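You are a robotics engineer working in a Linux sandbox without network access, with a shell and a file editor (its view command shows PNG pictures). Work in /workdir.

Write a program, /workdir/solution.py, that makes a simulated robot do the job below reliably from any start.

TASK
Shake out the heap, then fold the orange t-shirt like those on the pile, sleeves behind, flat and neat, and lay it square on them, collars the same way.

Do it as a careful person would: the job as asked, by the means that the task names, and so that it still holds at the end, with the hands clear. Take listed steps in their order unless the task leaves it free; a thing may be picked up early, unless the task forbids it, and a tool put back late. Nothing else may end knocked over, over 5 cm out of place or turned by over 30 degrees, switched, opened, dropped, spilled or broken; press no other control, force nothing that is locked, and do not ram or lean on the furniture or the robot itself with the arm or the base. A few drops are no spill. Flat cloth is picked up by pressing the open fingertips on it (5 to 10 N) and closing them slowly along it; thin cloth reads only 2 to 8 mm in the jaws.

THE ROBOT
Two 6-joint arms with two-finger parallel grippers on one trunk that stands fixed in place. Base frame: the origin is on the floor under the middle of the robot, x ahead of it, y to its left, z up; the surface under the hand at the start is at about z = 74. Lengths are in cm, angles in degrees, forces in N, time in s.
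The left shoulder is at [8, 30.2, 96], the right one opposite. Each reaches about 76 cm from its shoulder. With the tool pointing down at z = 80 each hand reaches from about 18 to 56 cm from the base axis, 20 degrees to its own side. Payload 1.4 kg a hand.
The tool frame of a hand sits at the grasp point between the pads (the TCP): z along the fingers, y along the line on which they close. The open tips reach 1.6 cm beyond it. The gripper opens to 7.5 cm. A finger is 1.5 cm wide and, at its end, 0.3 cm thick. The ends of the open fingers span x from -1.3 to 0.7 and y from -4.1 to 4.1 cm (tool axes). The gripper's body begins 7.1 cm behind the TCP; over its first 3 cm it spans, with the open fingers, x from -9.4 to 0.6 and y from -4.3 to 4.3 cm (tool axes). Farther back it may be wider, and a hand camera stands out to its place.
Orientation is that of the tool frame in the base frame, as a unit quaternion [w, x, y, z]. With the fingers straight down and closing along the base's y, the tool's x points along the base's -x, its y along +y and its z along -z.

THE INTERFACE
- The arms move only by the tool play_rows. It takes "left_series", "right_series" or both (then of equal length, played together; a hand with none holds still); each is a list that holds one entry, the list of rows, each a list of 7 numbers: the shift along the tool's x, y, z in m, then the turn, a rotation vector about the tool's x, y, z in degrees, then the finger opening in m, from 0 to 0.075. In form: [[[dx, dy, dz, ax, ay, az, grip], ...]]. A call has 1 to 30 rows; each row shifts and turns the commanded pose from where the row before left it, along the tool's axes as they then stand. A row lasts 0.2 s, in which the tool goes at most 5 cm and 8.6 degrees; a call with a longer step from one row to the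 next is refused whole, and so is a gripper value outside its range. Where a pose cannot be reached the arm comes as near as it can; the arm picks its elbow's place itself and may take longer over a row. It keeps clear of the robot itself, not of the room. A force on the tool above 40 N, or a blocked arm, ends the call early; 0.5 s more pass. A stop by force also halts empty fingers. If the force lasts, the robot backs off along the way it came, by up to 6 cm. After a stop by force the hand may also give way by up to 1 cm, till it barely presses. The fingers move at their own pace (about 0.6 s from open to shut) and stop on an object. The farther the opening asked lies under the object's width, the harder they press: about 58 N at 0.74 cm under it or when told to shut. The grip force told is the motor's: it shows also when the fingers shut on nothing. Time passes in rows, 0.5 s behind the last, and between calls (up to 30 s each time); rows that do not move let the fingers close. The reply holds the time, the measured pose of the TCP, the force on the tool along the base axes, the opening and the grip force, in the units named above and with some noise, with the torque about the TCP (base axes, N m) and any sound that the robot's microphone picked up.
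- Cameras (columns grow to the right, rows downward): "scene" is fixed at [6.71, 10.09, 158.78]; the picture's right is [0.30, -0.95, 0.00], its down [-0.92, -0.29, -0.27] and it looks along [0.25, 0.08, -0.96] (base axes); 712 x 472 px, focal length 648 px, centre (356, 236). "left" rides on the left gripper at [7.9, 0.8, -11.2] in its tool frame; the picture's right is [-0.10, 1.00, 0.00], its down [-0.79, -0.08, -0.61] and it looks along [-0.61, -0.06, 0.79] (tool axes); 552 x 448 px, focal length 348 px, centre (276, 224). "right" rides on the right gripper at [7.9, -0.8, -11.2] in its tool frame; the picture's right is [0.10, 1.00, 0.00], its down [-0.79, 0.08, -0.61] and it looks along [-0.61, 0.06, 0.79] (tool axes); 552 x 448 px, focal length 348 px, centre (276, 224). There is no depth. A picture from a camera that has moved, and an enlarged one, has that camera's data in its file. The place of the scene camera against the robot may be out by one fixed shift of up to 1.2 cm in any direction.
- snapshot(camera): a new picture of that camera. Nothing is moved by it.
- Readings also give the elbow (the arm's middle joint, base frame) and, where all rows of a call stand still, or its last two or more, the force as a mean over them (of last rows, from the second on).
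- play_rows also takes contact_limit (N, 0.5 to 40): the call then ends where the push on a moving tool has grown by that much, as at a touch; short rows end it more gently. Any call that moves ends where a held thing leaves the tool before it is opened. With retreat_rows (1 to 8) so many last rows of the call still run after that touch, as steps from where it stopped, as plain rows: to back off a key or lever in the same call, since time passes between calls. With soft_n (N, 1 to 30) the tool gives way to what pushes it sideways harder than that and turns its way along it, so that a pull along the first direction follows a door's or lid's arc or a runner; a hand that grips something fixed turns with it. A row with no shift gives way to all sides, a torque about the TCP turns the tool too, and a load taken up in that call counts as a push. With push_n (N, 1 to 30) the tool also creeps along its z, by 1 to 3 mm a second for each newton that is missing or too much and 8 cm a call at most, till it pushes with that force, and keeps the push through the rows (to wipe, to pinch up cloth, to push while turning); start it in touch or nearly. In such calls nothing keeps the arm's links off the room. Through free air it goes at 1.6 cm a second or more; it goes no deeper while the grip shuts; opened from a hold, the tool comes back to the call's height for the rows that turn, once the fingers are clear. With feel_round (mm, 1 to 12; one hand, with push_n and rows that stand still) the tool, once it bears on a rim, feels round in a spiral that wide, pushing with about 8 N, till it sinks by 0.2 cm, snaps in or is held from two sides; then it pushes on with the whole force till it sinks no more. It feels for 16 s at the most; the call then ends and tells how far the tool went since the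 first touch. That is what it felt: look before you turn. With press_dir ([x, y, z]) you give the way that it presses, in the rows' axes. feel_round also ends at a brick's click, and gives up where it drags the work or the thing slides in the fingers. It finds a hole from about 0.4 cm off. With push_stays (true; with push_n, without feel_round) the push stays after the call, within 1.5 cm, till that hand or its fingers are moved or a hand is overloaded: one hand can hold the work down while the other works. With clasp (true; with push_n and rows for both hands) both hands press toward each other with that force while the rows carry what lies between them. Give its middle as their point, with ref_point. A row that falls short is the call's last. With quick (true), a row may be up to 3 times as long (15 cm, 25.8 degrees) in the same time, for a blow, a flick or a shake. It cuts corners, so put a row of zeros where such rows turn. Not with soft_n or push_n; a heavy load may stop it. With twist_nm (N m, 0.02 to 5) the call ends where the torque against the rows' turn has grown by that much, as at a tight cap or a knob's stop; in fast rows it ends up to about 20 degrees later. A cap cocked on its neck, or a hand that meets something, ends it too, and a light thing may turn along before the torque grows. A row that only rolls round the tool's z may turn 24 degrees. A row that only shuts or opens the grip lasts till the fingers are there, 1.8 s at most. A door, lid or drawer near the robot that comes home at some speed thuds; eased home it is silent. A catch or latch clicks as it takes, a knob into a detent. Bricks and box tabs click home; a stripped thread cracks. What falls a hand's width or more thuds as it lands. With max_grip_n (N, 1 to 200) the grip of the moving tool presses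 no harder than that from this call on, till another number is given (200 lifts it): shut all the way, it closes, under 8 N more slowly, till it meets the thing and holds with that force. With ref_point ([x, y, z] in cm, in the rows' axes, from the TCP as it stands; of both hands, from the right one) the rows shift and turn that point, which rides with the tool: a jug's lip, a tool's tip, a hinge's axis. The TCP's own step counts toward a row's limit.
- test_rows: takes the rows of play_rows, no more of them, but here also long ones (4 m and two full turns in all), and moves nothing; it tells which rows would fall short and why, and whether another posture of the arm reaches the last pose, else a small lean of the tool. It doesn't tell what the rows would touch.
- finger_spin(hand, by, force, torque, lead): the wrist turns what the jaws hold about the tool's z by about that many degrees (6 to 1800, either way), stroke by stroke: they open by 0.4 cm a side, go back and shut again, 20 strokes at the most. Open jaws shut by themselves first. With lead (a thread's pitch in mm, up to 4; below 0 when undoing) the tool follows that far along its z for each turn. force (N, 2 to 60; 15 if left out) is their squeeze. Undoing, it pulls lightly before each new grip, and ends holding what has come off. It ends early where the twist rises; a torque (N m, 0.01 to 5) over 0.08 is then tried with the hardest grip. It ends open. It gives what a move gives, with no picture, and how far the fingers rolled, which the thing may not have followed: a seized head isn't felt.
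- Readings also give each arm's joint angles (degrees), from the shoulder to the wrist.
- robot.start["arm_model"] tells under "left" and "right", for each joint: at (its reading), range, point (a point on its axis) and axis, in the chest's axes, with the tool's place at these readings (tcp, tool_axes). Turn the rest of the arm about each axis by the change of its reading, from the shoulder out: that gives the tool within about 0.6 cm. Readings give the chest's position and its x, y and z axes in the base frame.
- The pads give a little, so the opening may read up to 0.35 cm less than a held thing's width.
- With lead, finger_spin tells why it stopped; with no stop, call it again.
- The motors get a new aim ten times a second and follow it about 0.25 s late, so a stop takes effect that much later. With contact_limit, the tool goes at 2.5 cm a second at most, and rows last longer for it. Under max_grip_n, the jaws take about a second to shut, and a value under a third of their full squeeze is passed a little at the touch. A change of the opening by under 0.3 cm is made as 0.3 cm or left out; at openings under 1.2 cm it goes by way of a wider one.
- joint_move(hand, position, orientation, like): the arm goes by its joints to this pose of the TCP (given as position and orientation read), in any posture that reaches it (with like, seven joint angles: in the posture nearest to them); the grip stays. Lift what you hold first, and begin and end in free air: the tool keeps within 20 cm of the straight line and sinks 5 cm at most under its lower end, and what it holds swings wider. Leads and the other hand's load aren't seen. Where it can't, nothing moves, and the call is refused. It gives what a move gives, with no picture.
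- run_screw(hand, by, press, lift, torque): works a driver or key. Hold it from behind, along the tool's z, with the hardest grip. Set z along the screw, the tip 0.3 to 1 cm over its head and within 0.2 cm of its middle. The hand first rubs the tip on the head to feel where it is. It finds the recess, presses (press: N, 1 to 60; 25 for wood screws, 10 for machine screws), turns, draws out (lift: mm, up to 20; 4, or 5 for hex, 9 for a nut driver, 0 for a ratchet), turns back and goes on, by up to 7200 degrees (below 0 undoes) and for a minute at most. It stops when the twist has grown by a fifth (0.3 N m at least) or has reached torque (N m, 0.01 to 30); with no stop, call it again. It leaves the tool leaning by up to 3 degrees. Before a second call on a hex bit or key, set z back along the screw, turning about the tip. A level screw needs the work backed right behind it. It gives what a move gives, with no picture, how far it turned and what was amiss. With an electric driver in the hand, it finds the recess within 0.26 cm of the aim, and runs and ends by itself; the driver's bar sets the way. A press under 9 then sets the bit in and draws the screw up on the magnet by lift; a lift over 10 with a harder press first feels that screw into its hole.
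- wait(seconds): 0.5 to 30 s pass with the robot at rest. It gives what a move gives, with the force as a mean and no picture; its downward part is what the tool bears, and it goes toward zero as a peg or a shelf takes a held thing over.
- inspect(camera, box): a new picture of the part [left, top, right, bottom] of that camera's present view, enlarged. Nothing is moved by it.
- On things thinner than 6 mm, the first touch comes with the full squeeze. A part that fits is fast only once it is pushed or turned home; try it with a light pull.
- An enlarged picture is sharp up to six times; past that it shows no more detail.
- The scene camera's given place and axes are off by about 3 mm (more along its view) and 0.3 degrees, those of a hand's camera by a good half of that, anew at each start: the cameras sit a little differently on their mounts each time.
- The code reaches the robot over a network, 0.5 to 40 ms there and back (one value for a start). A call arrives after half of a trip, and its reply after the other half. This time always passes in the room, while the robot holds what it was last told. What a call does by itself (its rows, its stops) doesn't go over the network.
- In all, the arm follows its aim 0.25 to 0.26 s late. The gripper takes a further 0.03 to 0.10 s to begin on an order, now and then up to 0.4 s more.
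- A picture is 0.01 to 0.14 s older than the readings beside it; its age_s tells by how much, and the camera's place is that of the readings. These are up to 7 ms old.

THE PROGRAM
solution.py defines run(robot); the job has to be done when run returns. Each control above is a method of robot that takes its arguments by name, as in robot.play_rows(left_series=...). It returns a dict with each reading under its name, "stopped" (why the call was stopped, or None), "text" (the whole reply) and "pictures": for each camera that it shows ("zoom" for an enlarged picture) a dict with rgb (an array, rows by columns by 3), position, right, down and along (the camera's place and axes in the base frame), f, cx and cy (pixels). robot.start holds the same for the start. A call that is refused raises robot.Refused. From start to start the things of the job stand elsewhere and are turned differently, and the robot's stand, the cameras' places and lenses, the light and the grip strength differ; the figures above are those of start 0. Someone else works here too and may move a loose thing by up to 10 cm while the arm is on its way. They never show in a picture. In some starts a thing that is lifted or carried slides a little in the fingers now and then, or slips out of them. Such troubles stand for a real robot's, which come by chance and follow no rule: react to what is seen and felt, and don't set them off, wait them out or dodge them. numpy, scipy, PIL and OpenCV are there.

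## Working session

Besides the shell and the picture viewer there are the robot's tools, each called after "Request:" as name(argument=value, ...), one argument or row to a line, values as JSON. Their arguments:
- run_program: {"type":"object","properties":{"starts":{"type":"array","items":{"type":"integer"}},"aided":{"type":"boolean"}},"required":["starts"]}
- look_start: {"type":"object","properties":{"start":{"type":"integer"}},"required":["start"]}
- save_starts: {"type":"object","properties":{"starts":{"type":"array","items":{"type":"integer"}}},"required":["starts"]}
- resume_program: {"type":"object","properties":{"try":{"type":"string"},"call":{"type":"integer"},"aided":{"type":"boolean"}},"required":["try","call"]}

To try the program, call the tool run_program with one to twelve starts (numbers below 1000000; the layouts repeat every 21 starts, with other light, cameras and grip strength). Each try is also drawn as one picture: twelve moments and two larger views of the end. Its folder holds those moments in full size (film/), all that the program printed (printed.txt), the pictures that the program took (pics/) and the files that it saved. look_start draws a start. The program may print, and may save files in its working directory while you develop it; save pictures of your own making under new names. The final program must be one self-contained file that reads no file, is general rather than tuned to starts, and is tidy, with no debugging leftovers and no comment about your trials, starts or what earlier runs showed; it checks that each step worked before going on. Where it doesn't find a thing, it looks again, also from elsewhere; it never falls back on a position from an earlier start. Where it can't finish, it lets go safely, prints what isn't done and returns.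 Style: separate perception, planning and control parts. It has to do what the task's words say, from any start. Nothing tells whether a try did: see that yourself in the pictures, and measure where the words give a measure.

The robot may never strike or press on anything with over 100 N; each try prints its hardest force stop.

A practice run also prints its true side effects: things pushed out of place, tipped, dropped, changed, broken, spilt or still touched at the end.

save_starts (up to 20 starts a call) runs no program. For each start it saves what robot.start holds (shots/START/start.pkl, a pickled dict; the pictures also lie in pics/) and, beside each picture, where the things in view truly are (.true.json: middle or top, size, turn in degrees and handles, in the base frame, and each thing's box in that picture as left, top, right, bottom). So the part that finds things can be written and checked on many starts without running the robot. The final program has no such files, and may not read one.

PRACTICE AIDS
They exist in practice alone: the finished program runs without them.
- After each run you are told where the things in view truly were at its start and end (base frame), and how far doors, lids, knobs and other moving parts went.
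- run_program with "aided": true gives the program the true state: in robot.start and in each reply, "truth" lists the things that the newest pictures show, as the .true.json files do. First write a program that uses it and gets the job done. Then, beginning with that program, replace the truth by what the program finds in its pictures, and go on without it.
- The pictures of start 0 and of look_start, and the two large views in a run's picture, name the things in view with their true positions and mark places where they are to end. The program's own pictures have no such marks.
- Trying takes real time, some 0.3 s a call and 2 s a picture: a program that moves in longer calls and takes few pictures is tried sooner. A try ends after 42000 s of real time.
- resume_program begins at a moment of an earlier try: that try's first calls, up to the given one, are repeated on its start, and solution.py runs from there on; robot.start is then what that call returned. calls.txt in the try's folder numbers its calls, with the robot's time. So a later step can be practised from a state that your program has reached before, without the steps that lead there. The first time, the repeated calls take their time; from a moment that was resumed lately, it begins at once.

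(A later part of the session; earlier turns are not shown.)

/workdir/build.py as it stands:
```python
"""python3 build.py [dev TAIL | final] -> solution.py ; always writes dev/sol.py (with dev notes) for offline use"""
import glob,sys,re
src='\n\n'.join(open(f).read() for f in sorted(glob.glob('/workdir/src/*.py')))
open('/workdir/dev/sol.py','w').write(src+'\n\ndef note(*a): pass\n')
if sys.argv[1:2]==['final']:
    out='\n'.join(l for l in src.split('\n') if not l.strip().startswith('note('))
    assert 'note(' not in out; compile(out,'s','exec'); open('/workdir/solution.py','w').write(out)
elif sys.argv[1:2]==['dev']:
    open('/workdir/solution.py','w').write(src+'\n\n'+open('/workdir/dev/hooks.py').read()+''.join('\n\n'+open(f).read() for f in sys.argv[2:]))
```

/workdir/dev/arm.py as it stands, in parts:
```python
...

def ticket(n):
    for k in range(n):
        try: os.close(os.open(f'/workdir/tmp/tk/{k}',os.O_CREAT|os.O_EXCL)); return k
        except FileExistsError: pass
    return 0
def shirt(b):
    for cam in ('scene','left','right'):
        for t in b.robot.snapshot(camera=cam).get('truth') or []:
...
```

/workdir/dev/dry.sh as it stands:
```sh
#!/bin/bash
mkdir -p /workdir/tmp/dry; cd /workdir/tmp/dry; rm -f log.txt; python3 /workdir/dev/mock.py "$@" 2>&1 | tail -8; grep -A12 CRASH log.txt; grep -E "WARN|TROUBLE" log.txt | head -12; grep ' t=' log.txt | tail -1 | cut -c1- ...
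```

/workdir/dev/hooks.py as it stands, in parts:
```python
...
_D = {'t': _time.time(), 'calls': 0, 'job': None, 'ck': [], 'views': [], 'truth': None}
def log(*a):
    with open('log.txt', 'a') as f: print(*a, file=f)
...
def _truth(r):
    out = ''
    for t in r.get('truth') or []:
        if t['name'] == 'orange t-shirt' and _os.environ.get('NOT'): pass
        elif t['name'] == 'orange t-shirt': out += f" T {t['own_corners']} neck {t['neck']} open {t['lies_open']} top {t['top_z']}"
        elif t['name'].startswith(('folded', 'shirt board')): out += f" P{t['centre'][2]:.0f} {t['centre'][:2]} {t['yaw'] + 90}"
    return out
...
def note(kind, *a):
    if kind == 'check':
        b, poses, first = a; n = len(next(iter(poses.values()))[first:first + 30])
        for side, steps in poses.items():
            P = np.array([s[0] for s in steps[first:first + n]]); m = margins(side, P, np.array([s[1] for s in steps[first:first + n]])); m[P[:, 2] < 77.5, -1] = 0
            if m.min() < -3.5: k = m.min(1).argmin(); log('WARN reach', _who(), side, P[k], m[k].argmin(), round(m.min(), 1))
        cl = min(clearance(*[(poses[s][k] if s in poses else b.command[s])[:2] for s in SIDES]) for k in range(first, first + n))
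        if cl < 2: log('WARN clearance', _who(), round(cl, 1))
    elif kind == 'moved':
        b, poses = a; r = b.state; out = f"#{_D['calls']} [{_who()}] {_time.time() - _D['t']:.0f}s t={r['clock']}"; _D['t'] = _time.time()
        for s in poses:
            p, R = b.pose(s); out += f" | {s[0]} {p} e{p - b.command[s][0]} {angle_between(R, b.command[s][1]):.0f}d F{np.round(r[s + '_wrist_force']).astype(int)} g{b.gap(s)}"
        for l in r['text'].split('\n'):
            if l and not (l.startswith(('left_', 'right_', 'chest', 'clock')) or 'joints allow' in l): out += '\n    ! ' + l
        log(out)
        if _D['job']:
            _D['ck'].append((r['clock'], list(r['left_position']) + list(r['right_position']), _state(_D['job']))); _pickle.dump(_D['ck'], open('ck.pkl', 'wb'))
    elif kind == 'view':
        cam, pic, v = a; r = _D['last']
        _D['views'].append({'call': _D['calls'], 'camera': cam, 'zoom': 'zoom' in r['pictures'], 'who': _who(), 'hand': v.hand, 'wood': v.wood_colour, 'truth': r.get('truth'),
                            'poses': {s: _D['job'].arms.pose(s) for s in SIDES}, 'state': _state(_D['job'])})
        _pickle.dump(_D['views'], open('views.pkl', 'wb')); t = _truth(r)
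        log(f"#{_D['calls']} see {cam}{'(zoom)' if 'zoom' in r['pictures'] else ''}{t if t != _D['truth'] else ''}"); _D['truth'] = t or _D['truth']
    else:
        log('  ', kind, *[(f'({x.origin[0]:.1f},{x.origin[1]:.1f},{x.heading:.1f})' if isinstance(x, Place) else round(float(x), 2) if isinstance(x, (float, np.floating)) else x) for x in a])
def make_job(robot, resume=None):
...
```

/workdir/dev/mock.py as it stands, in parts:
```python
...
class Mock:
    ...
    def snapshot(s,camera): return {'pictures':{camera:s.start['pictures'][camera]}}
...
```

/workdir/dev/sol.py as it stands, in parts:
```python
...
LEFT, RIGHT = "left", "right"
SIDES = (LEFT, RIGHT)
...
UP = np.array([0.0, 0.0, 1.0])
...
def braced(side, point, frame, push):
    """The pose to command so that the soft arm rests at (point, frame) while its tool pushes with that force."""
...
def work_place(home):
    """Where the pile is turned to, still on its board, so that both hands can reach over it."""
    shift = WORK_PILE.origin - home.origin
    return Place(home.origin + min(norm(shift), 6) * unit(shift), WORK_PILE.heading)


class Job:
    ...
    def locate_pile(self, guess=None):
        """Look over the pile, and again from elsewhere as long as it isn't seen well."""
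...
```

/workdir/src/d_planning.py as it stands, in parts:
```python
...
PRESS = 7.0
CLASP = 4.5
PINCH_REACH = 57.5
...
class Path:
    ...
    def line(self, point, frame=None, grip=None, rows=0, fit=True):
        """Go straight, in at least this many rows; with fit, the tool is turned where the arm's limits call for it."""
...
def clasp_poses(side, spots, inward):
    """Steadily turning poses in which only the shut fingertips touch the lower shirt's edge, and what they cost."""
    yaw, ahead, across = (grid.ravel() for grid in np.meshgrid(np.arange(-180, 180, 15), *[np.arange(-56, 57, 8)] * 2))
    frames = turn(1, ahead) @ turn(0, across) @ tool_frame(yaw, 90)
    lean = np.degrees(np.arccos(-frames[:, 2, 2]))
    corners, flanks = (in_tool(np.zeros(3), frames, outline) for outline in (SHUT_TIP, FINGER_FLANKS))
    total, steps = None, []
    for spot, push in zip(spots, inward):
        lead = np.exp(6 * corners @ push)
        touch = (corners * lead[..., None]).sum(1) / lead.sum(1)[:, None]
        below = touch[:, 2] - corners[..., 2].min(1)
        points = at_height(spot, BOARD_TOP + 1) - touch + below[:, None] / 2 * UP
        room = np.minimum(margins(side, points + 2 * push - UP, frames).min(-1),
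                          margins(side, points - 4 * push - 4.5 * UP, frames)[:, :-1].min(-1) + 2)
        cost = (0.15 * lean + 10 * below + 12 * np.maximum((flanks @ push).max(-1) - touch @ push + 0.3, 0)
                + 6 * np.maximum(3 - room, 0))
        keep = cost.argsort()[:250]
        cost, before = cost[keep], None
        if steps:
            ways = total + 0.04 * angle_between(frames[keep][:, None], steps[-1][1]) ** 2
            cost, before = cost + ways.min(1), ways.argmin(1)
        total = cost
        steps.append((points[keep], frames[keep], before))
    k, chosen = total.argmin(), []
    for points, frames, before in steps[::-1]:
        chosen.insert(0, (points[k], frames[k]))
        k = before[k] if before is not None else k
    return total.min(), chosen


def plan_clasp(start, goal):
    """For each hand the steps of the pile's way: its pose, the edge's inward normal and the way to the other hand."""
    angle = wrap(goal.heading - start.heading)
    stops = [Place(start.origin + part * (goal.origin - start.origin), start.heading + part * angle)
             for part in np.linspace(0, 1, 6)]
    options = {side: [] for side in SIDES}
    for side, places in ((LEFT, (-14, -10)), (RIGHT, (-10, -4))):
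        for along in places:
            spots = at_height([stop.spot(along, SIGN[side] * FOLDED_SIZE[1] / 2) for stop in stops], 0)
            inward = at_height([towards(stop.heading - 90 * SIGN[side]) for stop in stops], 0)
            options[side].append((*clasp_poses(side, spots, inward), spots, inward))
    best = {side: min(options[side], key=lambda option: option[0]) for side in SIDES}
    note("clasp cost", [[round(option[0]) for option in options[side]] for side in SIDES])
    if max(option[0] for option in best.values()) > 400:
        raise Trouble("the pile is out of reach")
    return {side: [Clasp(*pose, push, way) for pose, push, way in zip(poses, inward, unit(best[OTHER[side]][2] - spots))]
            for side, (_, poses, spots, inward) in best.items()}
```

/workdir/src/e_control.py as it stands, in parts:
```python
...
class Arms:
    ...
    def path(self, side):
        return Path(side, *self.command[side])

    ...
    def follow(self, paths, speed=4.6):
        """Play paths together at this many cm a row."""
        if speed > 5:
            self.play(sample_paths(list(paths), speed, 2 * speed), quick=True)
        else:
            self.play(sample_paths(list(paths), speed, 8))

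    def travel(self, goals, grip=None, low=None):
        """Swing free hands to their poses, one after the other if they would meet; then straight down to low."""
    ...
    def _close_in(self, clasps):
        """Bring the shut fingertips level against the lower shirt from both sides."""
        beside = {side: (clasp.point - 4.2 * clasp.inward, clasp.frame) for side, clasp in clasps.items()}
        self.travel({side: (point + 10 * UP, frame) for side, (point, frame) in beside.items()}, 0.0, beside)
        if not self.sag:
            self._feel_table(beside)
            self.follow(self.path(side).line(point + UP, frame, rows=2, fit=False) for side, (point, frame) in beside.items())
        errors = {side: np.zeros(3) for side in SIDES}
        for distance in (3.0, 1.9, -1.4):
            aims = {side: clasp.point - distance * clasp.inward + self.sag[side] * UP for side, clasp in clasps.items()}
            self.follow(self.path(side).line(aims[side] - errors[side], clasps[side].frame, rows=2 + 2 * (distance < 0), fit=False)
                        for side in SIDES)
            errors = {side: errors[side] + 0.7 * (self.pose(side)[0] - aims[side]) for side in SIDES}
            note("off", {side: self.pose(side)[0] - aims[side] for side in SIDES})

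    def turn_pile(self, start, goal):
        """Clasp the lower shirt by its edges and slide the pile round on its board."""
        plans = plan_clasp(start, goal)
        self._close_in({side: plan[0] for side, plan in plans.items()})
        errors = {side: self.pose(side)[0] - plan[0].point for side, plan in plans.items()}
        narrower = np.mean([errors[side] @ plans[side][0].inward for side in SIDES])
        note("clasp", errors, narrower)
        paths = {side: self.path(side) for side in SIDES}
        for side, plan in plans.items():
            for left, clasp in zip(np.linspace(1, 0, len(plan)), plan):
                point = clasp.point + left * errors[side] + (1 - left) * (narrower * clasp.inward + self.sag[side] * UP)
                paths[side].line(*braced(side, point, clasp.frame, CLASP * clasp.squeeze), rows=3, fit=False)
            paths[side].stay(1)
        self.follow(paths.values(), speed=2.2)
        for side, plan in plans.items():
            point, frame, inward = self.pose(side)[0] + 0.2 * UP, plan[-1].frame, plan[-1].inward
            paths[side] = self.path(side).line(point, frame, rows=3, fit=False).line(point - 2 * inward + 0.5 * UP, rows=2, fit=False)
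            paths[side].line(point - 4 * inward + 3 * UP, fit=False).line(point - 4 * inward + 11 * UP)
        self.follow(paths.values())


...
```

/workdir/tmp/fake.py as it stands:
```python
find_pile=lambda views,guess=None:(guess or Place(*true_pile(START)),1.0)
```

```bash
cd /workdir && for s in 1 3 7 10 19; do echo "== $s"; grep -v "look_at\|travel<locate\|lettering\|stops so far\|^#[0-9]* see [a-z()]*$\|clasp cost\|\[_close_in" runs/034_start$s/log.txt | cut -c1-200 | sed 's/<_close_in//; s/<turn_pile//; s/array//g; s/np.float64//g; s/ g0.0//g' | head -26; done
```

```text
== 1
#2 see scene P78 [45.9, -33.7] 11.0 P76 [45.2, -33.2] 8.0 P74 [45.7, -33.5] 10.0
   pile (46.0,-32.9,9.3) 0.65
   goal (47.0,-35.0,-62.0)
#7 [travel] 8s t=9.7 | l [ 28.2 -15.1  77.3] e[-1.   0.6 -0.1] 3d F[0 0 0] | r [ 43.7 -52.2  77.6] e[-0.9  0.5  0.1] 2d F[0 0 1]
#8 [_feel_table] 2s t=11.2 | l [ 28.4 -15.3  76.2] e[ 0.3 -1.9  3.4] 4d F[-2  4 14] | r [ 43.8 -52.3  75.6] e[ 0.7 -0.3  2.1] 2d F[0 1 6]
   sag {'left': (0.5351157148469525), 'right': (-0.007641330213772335)}
   off {'left': ([ 0. , -0. ,  0.4]), 'right': ([-0.8,  0.1, -1. ])}
   off {'left': ([ 0.2, -0.1,  0.7]), 'right': ([ 0.1, -0.1, -0.1])}
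   off {'left': ([0.1, 0.5, 0.2]), 'right': ([ 0.5, -1. ,  0.3])}
   clasp {'left': ([ 0.3, -0.9,  0.7]), 'right': ([0.2, 0.3, 0.3])} 0.63
#13 [turn_pile] 8s t=19.6 | l [ 50.3 -16.4  79. ] e[1.  0.7 1.5] 2d F[-6  7  4] | r [ 32.9 -38.8  77.7] e[-0.9 -0.8 -0.8] 3d F[ 1 -6 -3]
#14 [turn_pile] 3s t=21.7 | l [ 54.3 -15.   89.1] e[ 0.5 -0.4 -1.1] 1d F[ 0  0 -1] | r [ 30.  -41.3  88.7] e[ 0.7 -0.7 -0.2] 3d F[ 2  1 -1]
#16 see scene P74 [45.5, -33.3] 9.0 P78 [48.6, -32.5] -37.0 P76 [46.3, -28.1] -23.0
#19 see right P78 [48.6, -32.5] -37.0 P74 [45.5, -33.3] 9.0 P76 [46.3, -28.1] -23.0
   pile (46.4,-28.8,-25.1) 0.73
#21 [travel] 5s t=31.9 | l [44.6 -6.5 77.6] e[-1.   0.3  0.1] 2d F[0 0 1] | r [ 28.4 -41.7  78.1] e[-0.8  0.5  0.4] 3d F[0 0 1]
   off {'left': ([-0.2,  0.5, -0.2]), 'right': ([-0.2, -0.3,  0.1])}
   off {'left': ([ 0.4, -0.4,  1.2]), 'right': ([-0.2,  0.1, -0.1])}
   off {'left': ([0.3, 0.5, 0.1]), 'right': ([-0.4, -0.4, -0.4])}
   clasp {'left': ([-0.3, -0.7,  0.6]), 'right': ([ 0.2,  0.9, -0.4])} 0.85
#25 [turn_pile] 5s t=39.4 | l [ 34.2 -23.   82.1] e[0. 0. 1.] 1d F[-5  8  1] | r [ 37.1 -45.8  77.2] e[0.2 0.1 0.4] 1d F[-3  4  1]
#26 [turn_pile] 2s t=41.6 | l [ 34.  -20.   92.6] e[ 0.4 -0.9 -0.8] 2d F[ 1  0 -1] | r [ 38.4 -50.   87.7] e[ 0.6 -0.2 -0.7] 1d F[ 0  1 -1]
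#28 see scene P74 [45.5, -33.4] 9.0 P78 [51.0, -35.1] -27.0 P76 [46.8, -30.6] -15.0
#31 see right P78 [51.0, -35.1] -27.0 P74 [45.5, -33.4] 9.0 P76 [46.8, -30.6] -15.0
   pile (47.1,-31.1,-16.2) 0.68
== 3
#4 see right P78 [49.6, -30.2] 17.0 P76 [48.8, -29.8] 14.0 P74 [49.4, -30.0] 15.0
   pile (49.6,-29.3,15.2) 0.71
   goal (47.1,-34.7,-62.0)
#6 [travel] 8s t=9.6 | l [ 30.1 -13.   77.2] e[-1.   0.8 -0.1] 3d F[-1  2  0] | r [ 49.6 -48.6  78.1] e[-0.8  0.4  0.5] 2d F[ 0  1 -1]
    ! stopped in row 14 (left hand): the force on the tool passed its limit at 40 N (the readings are from after the stop); the commanded pose is now the measured one
TROUBLE a move ended early: stopped in row 14 (left hand): the force on the tool passed its limit at 40 N (the readings are from after the stop); the commanded pose is now the measured one
== 7
#2 see scene P78 [40.9, -32.3] 2.0 P76 [40.3, -31.7] -1.0 P74 [40.8, -32.0] 1.0
   pile (40.0,-31.9,-0.2) 0.79
   goal (45.4,-34.3,-62.0)
#6 [travel] 7s t=10.0 | l [ 26.3 -11.3  77.6] e[-0.1  0.9 -0. ] 2d F[1 0 1] | r [ 34.6 -50.2  77.9] e[-1.1  0.8  0.3] 2d F[ 1 -1  1]
#7 [_feel_table] 2s t=11.5 | l [ 26.1 -11.3  75.9] e[ 0.6 -1.   2.3] 3d F[1 1 9] | r [ 34.9 -50.5  75.3] e[ 0.4 -0.2  1.2] 1d F[-1  1  7]
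   sag {'left': (0.02894004764505098), 'right': (-0.30232341514877703)}
   off {'left': ([0.2, 0.2, 0.8]), 'right': ([-0.5, -0.2, -0.3])}
   off {'left': ([-0. , -0.1,  0.2]), 'right': ([-0.2,  0.1, -0.6])}
   off {'left': ([-0. ,  0.5, -0. ]), 'right': ([ 0.5, -0.7,  0.1])}
   clasp {'left': ([-0. , -0.9, -0. ]), 'right': ([ 0.5,  0.7, -0.2])} 0.78
#12 [turn_pile] 9s t=19.9 | l [ 49.7 -16.1  79.8] e[1.8 0.6 2.4] 4d F[-6  8  5] | r [ 31.9 -38.4  77.5] e[-1.4 -1.3 -1. ] 5d F[ 0 -5 -1]
#13 [turn_pile] 3s t=22.0 | l [ 53.6 -14.3  88.5] e[ 0.3 -0.  -2.5] 2d F[ 0  0 -2] | r [ 29.  -40.7  88.2] e[ 0.6 -0.5 -0.4] 2d F[ 0  1 -1]
#15 see scene P74 [40.9, -32.0] 0.0 P78 [47.7, -32.3] -37.0 P76 [44.3, -27.9] -22.0
#17 see right P78 [47.7, -32.3] -37.0 P76 [44.3, -27.9] -22.0 P74 [40.9, -32.0] 0.0
   pile (44.2,-29.2,-28.9) 0.59
#19 [travel] 5s t=30.9 | l [43.9 -6.8 77.5] e[-0.8  0.3 -0. ] 2d F[0 0 0] | r [ 25.5 -40.6  78. ] e[-0.7  0.8  0.4] 3d F[0 0 2]
   off {'left': ([0.1, 0.4, 0.2]), 'right': ([ 0.2, -0.5,  0.3])}
   off {'left': ([-0.5,  0.2,  0.3]), 'right': ([-0.1, -0.2, -0.1])}
   off {'left': ([0.9, 0.6, 0.6]), 'right': ([-0.6, -0.3, -0.5])}
   clasp {'left': ([ 0.2, -0.7,  0.6]), 'right': ([ 0.1,  0.9, -0.8])} 0.67
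#23 [turn_pile] 5s t=38.5 | l [ 30.2 -19.6  79.1] e[-0.2  0.4 -1.4] 2d F[ 5 -7 -1] | r [ 28.5 -43.4  76.9] e[-0.1  0.1  0. ] 1d F[-2  4  2]
#24 [turn_pile] 2s t=40.6 | l [ 30.1 -16.2  89.8] e[-0.1 -0.6 -0.5] 1d F[ 0  0 -1] | r [ 28.9 -47.6  87.6] e[ 0.4 -0.2 -0.6] 1d F[ 1  1 -1]
#26 see scene P74 [40.8, -32.0] 0.0 P78 [46.9, -35.1] -25.0 P76 [43.0, -30.0] -16.0
#28 see right P78 [46.9, -35.1] -25.0 P74 [40.8, -32.0] 0.0 P76 [43.0, -30.0] -16.0
   pile (42.4,-31.7,-21.0) 0.79
== 10
#4 see right P78 [58.8, -26.4] 20.0 P76 [58.1, -26.1] 18.0 P74 [58.6, -26.3] 19.0
   pile (58.6,-27.8,19.2) 0.88
   goal (53.5,-31.0,-62.0)
#5 [travel] 8s t=8.8 | l [ 38.  -13.1  76.9] e[-1.   0.6 -0.4] 3d F[1 0 0] | r [ 54.2 -49.5  77.8] e[-0.6  0.1  0.4] 2d F[0 0 0]
#6 [_feel_table] 2s t=10.3 | l [ 38.4 -13.3  76. ] e[ 0.8 -1.7  3.7] 4d F[-2  3 10] | r [ 54.1 -49.5  75.3] e[ 0.7 -0.3  2.4] 2d F[-3  2  6]
   sag {'left': (0.5105754421384603), 'right': (-0.2723482100362844)}
   off {'left': ([0.1, 0. , 0.5]), 'right': ([-1. , -0.1, -1.6])}
   off {'left': ([ 0.1, -0.1,  0.5]), 'right': ([ 0.2, -0.1, -0.2])}
   off {'left': ([0. , 0.5, 0.1]), 'right': ([ 0.3, -0.4,  0.3])}
   clasp {'left': ([ 0.5, -0.8,  0.6]), 'right': ([-0.2,  0.9,  0. ])} 0.94
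#11 [turn_pile] 8s t=18.9 | l [ 58.3 -10.9  78.2] e[3.6 2.1 2.6] 6d F[3 3 2] | r [ 36.4 -28.5  77.7] e[-1.8 -0.6 -1.3] 5d F[ 0 -6 -2]
#12 [turn_pile] 2s t=21.0 | l [62.2 -8.7 87. ] e[ 0.3  0.3 -2.4] 1d F[ 0  0 -3] | r [ 33.8 -30.8  88.8] e[ 0.9 -0.4 -0.1] 3d F[ 1  1 -1]
#16 see right P78 [57.4, -29.1] -45.0 P76 [56.6, -28.3] -46.0 P74 [58.0, -25.8] 17.0
   pile (57.3,-29.9,-46.1) 0.73
#17 [travel] 4s t=31.0 | l [60.1 -5.5 77.2] e[-0.6  0.2 -0.1] 2d F[1 0 0] | r [ 35.4 -36.1  77.6] e[-1.1  0.4  0.1] 3d F[0 0 1]
   off {'left': ([-0.2,  0.7, -1.6]), 'right': ([-0.4, -0.1,  0.3])}
   off {'left': ([-0.1, -0.3, -0.7]), 'right': ([-0.2,  0.2,  0.1])}
   off {'left': ([ 0.4,  0.8, -0.5]), 'right': ([-0.3, -0.2, -0.1])}
   clasp {'left': ([-0.6, -0.2,  0. ]), 'right': ([ 0.7,  0.7, -0.4])} 0.8
#21 [turn_pile] 6s t=38.6 | l [ 40.9 -18.8  79.4] e[-0.9  2.  -2.2] 5d F[-4  7  0] | r [ 52.6 -44.4  76.7] e[ 1.1 -2.4  0.9] 6d F[-6  0  1]
#22 [turn_pile] 3s t=40.7 | l [ 40.1 -15.4  90.1] e[ 0.5 -0.4 -0.5] 2d F[ 0  0 -1] | r [ 54.4 -48.5  86.4] e[ 0.4 -0.3 -1.4] 1d F[ 1 -2 -2]
#26 see right P78 [59.1, -28.1] 14.0 P76 [57.6, -28.3] 11.0 P74 [58.1, -25.9] 17.0
   pile (57.9,-28.5,13.4) 0.88
== 19
#2 see scene P78 [46.1, -31.6] 24.0 P76 [45.4, -31.3] 22.0 P74 [45.9, -31.4] 23.0
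   pile (46.3,-32.1,23.1) 0.56
   goal (47.0,-35.0,-62.0)
#6 [travel] 6s t=10.2 | l [ 29.3 -16.9  77. ] e[-0.5  0.8 -0.3] 3d F[-1  1  1] | r [ 49.2 -51.2  78.7] e[-0.7  0.3  1.1] 1d F[0 1 1]
#7 [_feel_table] 1s t=11.7 | l [ 29.4 -17.5  76.3] e[ 0.7 -2.   3.9] 5d F[-4  4 13] | r [ 49.4 -51.4  75.6] e[ 0.8 -0.2  2.1] 2d F[-5  3  5]
   sag {'left': (0.8060041446797328), 'right': (-0.1302013336855623)}
   off {'left': ([-0.1, -0.1,  0.6]), 'right': ([-0.9,  0. , -1.3])}
   off {'left': ([-0.1, -0.1,  0.6]), 'right': ([ 0. , -0.2, -0.3])}
   off {'left': ([-0.1, -0. ,  0.6]), 'right': ([ 0.6, -0.9,  0.5])}
   clasp {'left': ([ 0.5, -1.3,  1.4]), 'right': ([0.1, 0.4, 0.4])} 0.87
#12 [turn_pile] 6s t=20.4 | l [ 53.9 -19.4  79.2] e[2.4 1.2 2.5] 5d F[-4  9  6] | r [ 33.3 -39.1  77.8] e[-1.1 -0.9 -0.9] 4d F[-1 -7 -2]
#13 [turn_pile] 2s t=22.5 | l [ 57.7 -17.2  89. ] e[ 0.3  0.2 -1.5] 1d F[ 0 -1 -1] | r [ 30.7 -41.8  88.5] e[ 0.9 -0.8 -0.5] 3d F[ 1  1 -2]
#15 see scene P78 [49.7, -34.5] -44.0 P74 [45.9, -31.3] 23.0 P76 [48.5, -30.0] -28.0
#18 see right P78 [49.7, -34.5] -44.0 P76 [48.5, -30.0] -28.0 P74 [45.9, -31.3] 23.0
   pile (49.3,-31.1,-28.4) 0.57
#20 [travel] 5s t=33.5 | l [48.5 -8.3 77.5] e[-0.9  0.6  0.1] 3d F[-1  0  0] | r [ 30.9 -43.1  78.2] e[-0.5  0.4  0.5] 2d F[1 0 0]
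   off {'left': ([ 0.1,  0.7, -0.4]), 'right': ([-0. , -0.5,  0.3])}
   off {'left': ([-0.3, -0.1,  0.1]), 'right': ([-0.1, -0.1, -0.1])}
   off {'left': ([1.5, 0.5, 1.2]), 'right': ([-0.5, -0.5, -0.3])}
   clasp {'left': ([ 0.8, -0.7,  2. ]), 'right': ([ 0.1,  0.8, -0.4])} 0.51
#24 [turn_pile] 4s t=40.9 | l [ 33.3 -24.7  82.5] e[0.6 0.1 0.9] 2d F[-4  7  1] | r [ 41.2 -46.8  77.2] e[0.2 0.1 0.7] 1d F[-5  4  2]
#25 [turn_pile] 2s t=43.4 | l [ 31.6 -21.2  92.6] e[-0.1 -0.2 -1.2] 1d F[-1  2 -2] | r [ 43.  -50.   87.2] e[ 0.2  0.5 -1.2] 2d F[-1  1 -3]
#27 see scene P78 [49.9, -34.1] -39.0 P74 [45.9, -31.3] 23.0 P76 [48.1, -29.9] -23.0
#30 see right P78 [49.9, -34.1] -39.0 P76 [48.1, -29.9] -23.0 P74 [45.9, -31.3] 23.0
   pile (48.7,-31.1,-22.8) 0.48
   pile (48.8,-31.1,-21.8) 0.55
```

View /workdir/runs/034_start7/film.png

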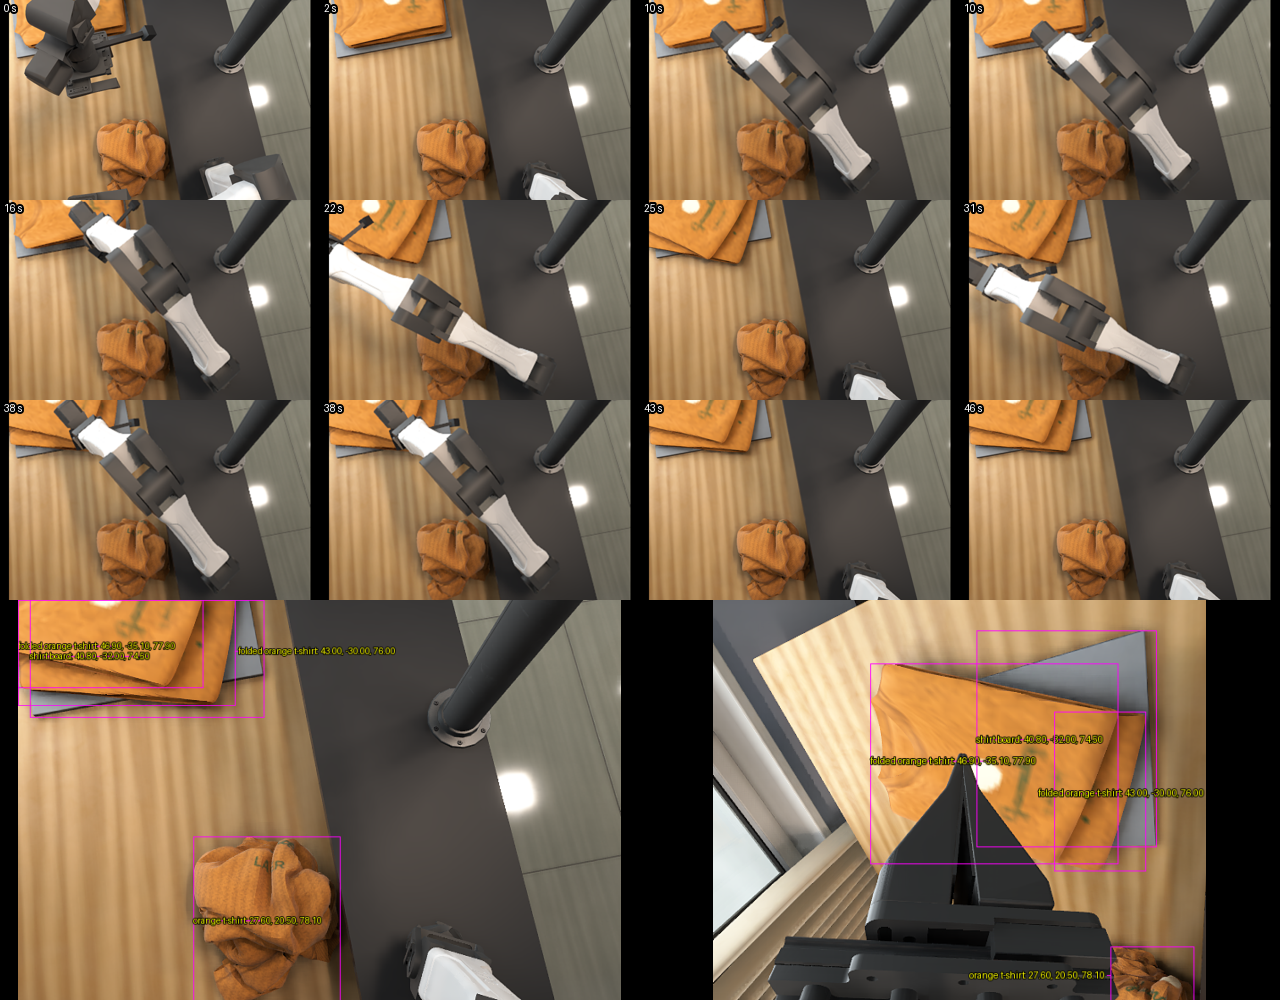

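```bash
cd /workdir; python3 - <<'E'
p='src/d_planning.py'; s=open(p).read()
s=s.replace("for part in np.linspace(0, 1, 6)]\n    options","for part in np.linspace(0, 1, 2 + int(abs(angle) / 11))]\n    options")
s=s.replace("for side, places in ((LEFT, (-14, -10)), (RIGHT, (-10, -4))):","for side, places in (((LEFT, (-11, -9)), (RIGHT, (-15.5,))) if angle < 0 else ((LEFT, (-14, -12)), (RIGHT, (-6,)))):")
s=s.replace("ways = total + 0.04 *","ways = total + 0.06 *").replace("return total.min(), chosen","return total.min() / len(spots), chosen").replace("> 400:","> 70:")
s=s.replace("CLASP = 4.5","CLASP = 9.0")
open(p,'w').write(s)
p='src/e_control.py'; s=open(p).read()
s=s.replace('''        self.travel({side: (point + 10 * UP, frame) for side, (point, frame) in beside.items()}, 0.0, beside)
''','''        self.travel({side: (point + 10 * UP, frame) for side, (point, frame) in beside.items()}, 0.0,
                    {side: (point + 2.5 * UP, frame) for side, (point, frame) in beside.items()})
        self.follow(self.path(side).line(*beside[side], rows=2, fit=False) for side in SIDES)
''')
s=s.replace("for distance in (3.0, 1.9, -1.4):","for distance in (3.2, 2.3, 1.2, -1.2):").replace("rows=2 + 2 * (distance < 0)","rows=2")
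a,b=s.index("        paths = {side: self.path(side) for side in SIDES}\n        for side, plan in plans"),s.index("        for side, plan in plans.items():\n            point, frame, inward = self.pose")
s=s[:a]+'''        count, raised = len(plans[LEFT]), {side: 0.0 for side in SIDES}
        for step, force in [(0, 0.3 * CLASP), (0, 0.65 * CLASP)] + [(step, CLASP) for step in range(count)]:
            paths, aims, done = {}, {}, step / (count - 1)
            for side, plan in plans.items():
                clasp = plan[step]
                aims[side] = clasp.point + (1 - done) * errors[side] * (1, 1, 0) + done * narrower * clasp.inward + self.sag[side] * UP
                pose = braced(side, aims[side] + raised[side] * UP, clasp.frame, force * clasp.squeeze - DOWN * UP)
                paths[side] = self.path(side).line(*pose, rows=3, fit=False)
            self.follow(paths.values(), speed=1.5)
            for side in SIDES:
                raised[side] += np.clip(aims[side][2] - self.pose(side)[0][2], -1, 1)
            note("step", step, {side: self.pose(side)[0] - aims[side] for side in SIDES})
'''+s[b:]
s=s.replace("paths[side] = self.path(side).line(point, frame, rows=3, fit=False)","paths[side] = self.path(side).line(point, frame, rows=4, fit=False)")
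open(p,'w').write(s)
p='dev/hooks.py'; s=open(p).read()
s=s.replace("    elif kind == 'view':","""    elif kind == 'step':
        log('   step', a[0], *[f"{s[0]} {e}" for s, e in a[1].items()], _truth(_D['job'].arms.robot.snapshot(camera='right')) if a[0] % 2 == 0 and a[0] else '')
    elif kind == 'view':""")
s+='''
def ticket(n):
    for k in range(n):
        try: _os.close(_os.open(f'/workdir/tmp/tk/{k}', _os.O_CREAT | _os.O_EXCL)); return k
        except FileExistsError: pass
    return 0
'''
open(p,'w').write(s)
E
cat > dev/t_pile.py <<'E'
DOWN = 0.0
def go(robot):
    global CLASP, DOWN
    _os.environ['NOT'] = '1'
    CLASP, DOWN = [(7, 0), (10, 0), (7, 1.5), (10, 1.5)][ticket(12) % 4]; log('PARAM', CLASP, DOWN)
    job = make_job(robot)
    job.home = job.locate_pile(); goal = work_place(job.home); note('goal', goal)
    job.arms.turn_pile(job.pile, goal); job.locate_pile(goal)
    job.arms.turn_pile(job.pile, job.home); job.locate_pile(job.home)
E
python3 build.py; python3 build.py dev dev/t_pile.py; for s in 0 10 18 19; do bash dev/dry.sh $s /workdir/tmp/fake.py; grep "clasp cost" tmp/dry/log.txt; done; rm -f tmp/tk/*
```

```text
#47 [travel<look_at<locate_pile] 0s t=54.8 | r [ 42.6 -24.4 
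   clasp cost [[13, 15], [11]]
   clasp cost [[12, 13], [7]]
WARN clearance turn_pile 1.6
#57 [travel<look_at<locate_pile] 0s t=61.8 | r [ 51.9 -39.9 
   clasp cost [[15, 16], [8]]
   clasp cost [[12, 14], [8]]
#56 [travel<look_at<locate_pile] 0s t=60.0 | r [ 31.2 -20.4 
   clasp cost [[13, 14], [14]]
   clasp cost [[14, 14], [8]]
#60 [travel<look_at<locate_pile] 0s t=61.6 | r [ 47.6 -24.3 
   clasp cost [[13, 13], [9]]
   clasp cost [[12, 12], [8]]
```

Request:
run_program(
  starts=[1,3,7,19,22,24,28,40],
  aided=true,
)

```text
start 1: the program ran to its end; ended at 28 s after 27 calls; force stops 1, the hardest at 40 N; side effects: promo pile was pushed out of place; promo pile is still touched; picture: runs/035_start1/film.png
truly, at the start (base frame, cm): orange t-shirt middle [32.4, 16.4, 78.6], its own corners (two of the hem, then the upper outer ends) [[42.2, 12.1, 74.2], [39.0, 14.0, 74.1], [42.0, 20.3, 77.0], [41.9, 18.9, 74.4]], the middle of its top edge [26.6, 18.5, 81.9], 12% lying open; folded orange t-shirt middle [45.9, -33.7, 77.9], turned -79.0 degrees; folded orange t-shirt middle [45.2, -33.2, 76.0], turned -82.0 degrees
truly, at the end (base frame, cm): orange t-shirt middle [32.4, 16.4, 78.6], its own corners (two of the hem, then the upper outer ends) [[42.2, 12.1, 74.2], [39.0, 14.0, 74.1], [42.0, 20.3, 77.0], [41.9, 18.9, 74.4]], the middle of its top edge [26.6, 18.5, 81.9], 12% lying open; shirt board middle [45.8, -33.6, 74.5], turned -81.0 degrees; folded orange t-shirt middle [48.2, -34.2, 75.9], turned -130.0 degrees; folded orange t-shirt middle [50.5, -35.9, 77.7], turned -141.0 degrees

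start 3: the program ran to its end; ended at 51 s after 44 calls; force stops 1, the hardest at 40 N; side effects: promo pile was pushed out of place; promo pile is still touched; picture: runs/035_start3/film.png
truly, at the start (base frame, cm): orange t-shirt middle [31.4, 23.5, 78.1], its own corners (two of the hem, then the upper outer ends) [[21.9, 22.2, 74.9], [32.2, 25.7, 74.1], [22.7, 12.8, 74.8], [23.8, 29.9, 74.1]], the middle of its top edge [42.0, 20.1, 74.4], 12% lying open; folded orange t-shirt middle [49.6, -30.2, 77.9], turned -73.0 degrees; folded orange t-shirt middle [48.8, -29.8, 76.0], turned -76.0 degrees; shirt board middle [49.4, -30.0, 74.5], turned -75.0 degrees
truly, at the end (base frame, cm): orange t-shirt middle [31.4, 23.5, 78.1], its own corners (two of the hem, then the upper outer ends) [[21.9, 22.2, 74.9], [32.2, 25.7, 74.1], [22.7, 12.8, 74.8], [23.8, 29.9, 74.1]], the middle of its top edge [42.0, 20.1, 74.4], 12% lying open; folded orange t-shirt middle [49.3, -32.7, 75.9], turned -133.0 degrees; shirt board middle [49.4, -30.0, 74.5], turned -75.0 degrees; folded orange t-shirt middle [52.1, -33.8, 77.9], turned -142.0 degrees

start 7: the program ran to its end; ended at 67 s after 59 calls; force stops 0; side effects: promo pile was pushed out of place; promo pile was pushed out of place; picture: runs/035_start7/film.png
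truly, at the start (base frame, cm): orange t-shirt middle [27.6, 20.5, 78.1], its own corners (two of the hem, then the upper outer ends) [[37.1, 21.8, 74.9], [26.8, 18.3, 74.1], [36.3, 31.2, 74.8], [35.2, 14.1, 74.1]], the middle of its top edge [17.0, 23.9, 74.4], 12% lying open; folded orange t-shirt middle [40.9, -32.3, 77.9], turned -88.0 degrees; folded orange t-shirt middle [40.3, -31.7, 76.0], turned -91.0 degrees; shirt board middle [40.8, -32.0, 74.5], turned -89.0 degrees
truly, at the end (base frame, cm): orange t-shirt middle [27.6, 20.5, 78.1], its own corners (two of the hem, then the upper outer ends) [[37.1, 21.8, 74.9], [26.8, 18.3, 74.1], [36.3, 31.2, 74.8], [35.2, 14.1, 74.1]], the middle of its top edge [17.0, 23.9, 74.4], 12% lying open; folded orange t-shirt middle [41.4, -40.0, 76.0], turned -130.0 degrees; folded orange t-shirt middle [49.3, -41.4, 77.9], turned -162.0 degrees; shirt board middle [40.9, -32.2, 74.5], turned -93.0 degrees

start 19: the program ran to its end; ended at 56 s after 51 calls; force stops 1, the hardest at 40 N; side effects: promo pile was pushed out of place; promo pile is still touched; picture: runs/035_start19/film.png
truly, at the start (base frame, cm): orange t-shirt middle [31.4, 23.5, 78.1], its own corners (two of the hem, then the upper outer ends) [[21.9, 22.2, 74.9], [32.3, 25.7, 74.1], [22.8, 12.8, 74.8], [23.9, 29.9, 74.1]], the middle of its top edge [42.0, 20.0, 74.4], 12% lying open; folded orange t-shirt middle [46.1, -31.6, 77.9], turned -66.0 degrees; folded orange t-shirt middle [45.4, -31.3, 76.0], turned -68.0 degrees; shirt board middle [45.9, -31.4, 74.5], turned -67.0 degrees
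truly, at the end (base frame, cm): orange t-shirt middle [31.4, 23.5, 78.1], its own corners (two of the hem, then the upper outer ends) [[21.9, 22.2, 74.9], [32.3, 25.7, 74.1], [22.8, 12.8, 74.8], [23.9, 29.9, 74.1]], the middle of its top edge [42.0, 20.0, 74.4], 12% lying open; shirt board middle [46.0, -31.4, 74.5], turned -66.0 degrees; folded orange t-shirt middle [48.0, -32.2, 75.9], turned -111.0 degrees; folded orange t-shirt middle [50.6, -32.3, 77.7], turned -122.0 degrees

start 22: the program ran to its end; ended at 31 s after 27 calls; force stops 1, the hardest at 40 N; side effects: promo pile was pushed out of place; promo pile is still touched; promo pile is still touched; picture: runs/035_start22/film.png
truly, at the start (base frame, cm): orange t-shirt middle [32.4, 16.4, 78.6], its own corners (two of the hem, then the upper outer ends) [[42.2, 12.1, 74.2], [39.0, 14.0, 74.1], [42.0, 20.3, 77.0], [41.9, 18.9, 74.4]], the middle of its top edge [26.6, 18.5, 81.9], 12% lying open; folded orange t-shirt middle [45.9, -33.7, 77.9], turned -79.0 degrees; folded orange t-shirt middle [45.2, -33.2, 76.0], turned -82.0 degrees
truly, at the end (base frame, cm): orange t-shirt middle [32.4, 16.4, 78.6], its own corners (two of the hem, then the upper outer ends) [[42.2, 12.1, 74.2], [39.0, 14.0, 74.1], [42.0, 20.3, 77.0], [41.9, 18.9, 74.4]], the middle of its top edge [26.6, 18.5, 81.9], 12% lying open; shirt board middle [46.0, -33.5, 74.5], turned -82.0 degrees; folded orange t-shirt middle [49.7, -33.3, 75.9], turned -138.0 degrees; folded orange t-shirt middle [52.2, -35.6, 77.7], turned -143.0 degrees

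start 24: the program ran to its end; ended at 63 s after 59 calls; force stops 0; side effects: promo pile was pushed out of place; picture: runs/035_start24/film.png
truly, at the start (base frame, cm): orange t-shirt middle [31.4, 23.5, 78.1], its own corners (two of the hem, then the upper outer ends) [[21.9, 22.2, 74.9], [32.2, 25.7, 74.1], [22.7, 12.8, 74.8], [23.8, 29.9, 74.1]], the middle of its top edge [42.0, 20.1, 74.4], 12% lying open; folded orange t-shirt middle [49.6, -30.2, 77.9], turned -73.0 degrees; folded orange t-shirt middle [48.8, -29.8, 76.0], turned -76.0 degrees; shirt board middle [49.4, -30.0, 74.5], turned -75.0 degrees
truly, at the end (base frame, cm): orange t-shirt middle [31.4, 23.5, 78.1], its own corners (two of the hem, then the upper outer ends) [[21.9, 22.2, 74.9], [32.2, 25.7, 74.1], [22.7, 12.8, 74.8], [23.8, 29.9, 74.1]], the middle of its top edge [42.0, 20.1, 74.4], 12% lying open; folded orange t-shirt middle [53.4, -31.9, 77.9], turned -136.0 degrees; folded orange t-shirt middle [53.7, -31.2, 76.0], turned -122.0 degrees; shirt board middle [51.0, -33.3, 74.5], turned -80.0 degrees

start 28: the program ran to its end; ended at 63 s after 57 calls; force stops 0; side effects: promo pile was pushed out of place; picture: runs/035_start28/film.png
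truly, at the start (base frame, cm): orange t-shirt middle [27.6, 20.5, 78.1], its own corners (two of the hem, then the upper outer ends) [[37.1, 21.8, 74.9], [26.8, 18.3, 74.1], [36.3, 31.2, 74.8], [35.2, 14.1, 74.1]], the middle of its top edge [17.0, 23.9, 74.4], 12% lying open; folded orange t-shirt middle [40.9, -32.3, 77.9], turned -88.0 degrees; folded orange t-shirt middle [40.3, -31.7, 76.0], turned -91.0 degrees; shirt board middle [40.8, -32.0, 74.5], turned -89.0 degrees
truly, at the end (base frame, cm): orange t-shirt middle [27.6, 20.5, 78.1], its own corners (two of the hem, then the upper outer ends) [[37.1, 21.8, 74.9], [26.8, 18.3, 74.1], [36.3, 31.2, 74.8], [35.2, 14.1, 74.1]], the middle of its top edge [17.0, 23.9, 74.4], 12% lying open; folded orange t-shirt middle [45.8, -36.0, 77.9], turned -144.0 degrees; folded orange t-shirt middle [42.0, -36.7, 76.0], turned -133.0 degrees; shirt board middle [40.8, -32.4, 74.5], turned -90.0 degrees

start 40: the program ran to its end; ended at 54 s after 46 calls; force stops 1, the hardest at 40 N; side effects: promo pile was pushed out of place; promo pile is still touched; picture: runs/035_start40/film.png
truly, at the start (base frame, cm): orange t-shirt middle [31.4, 23.5, 78.1], its own corners (two of the hem, then the upper outer ends) [[21.9, 22.2, 74.9], [32.2, 25.7, 74.1], [22.7, 12.8, 74.8], [23.8, 29.9, 74.1]], the middle of its top edge [42.0, 20.1, 74.4], 12% lying open; folded orange t-shirt middle [46.2, -31.5, 77.9], turned -66.0 degrees; folded orange t-shirt middle [45.4, -31.3, 76.0], turned -68.0 degrees; shirt board middle [45.9, -31.4, 74.5], turned -67.0 degrees
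truly, at the end (base frame, cm): orange t-shirt middle [31.4, 23.5, 78.1], its own corners (two of the hem, then the upper outer ends) [[21.9, 22.2, 74.9], [32.2, 25.7, 74.1], [22.7, 12.8, 74.8], [23.8, 29.9, 74.1]], the middle of its top edge [42.0, 20.1, 74.4], 12% lying open; shirt board middle [45.8, -31.2, 74.5], turned -66.0 degrees; folded orange t-shirt middle [50.0, -30.5, 75.8], turned -108.0 degrees; folded orange t-shirt middle [52.9, -31.8, 77.8], turned -121.0 degrees
```

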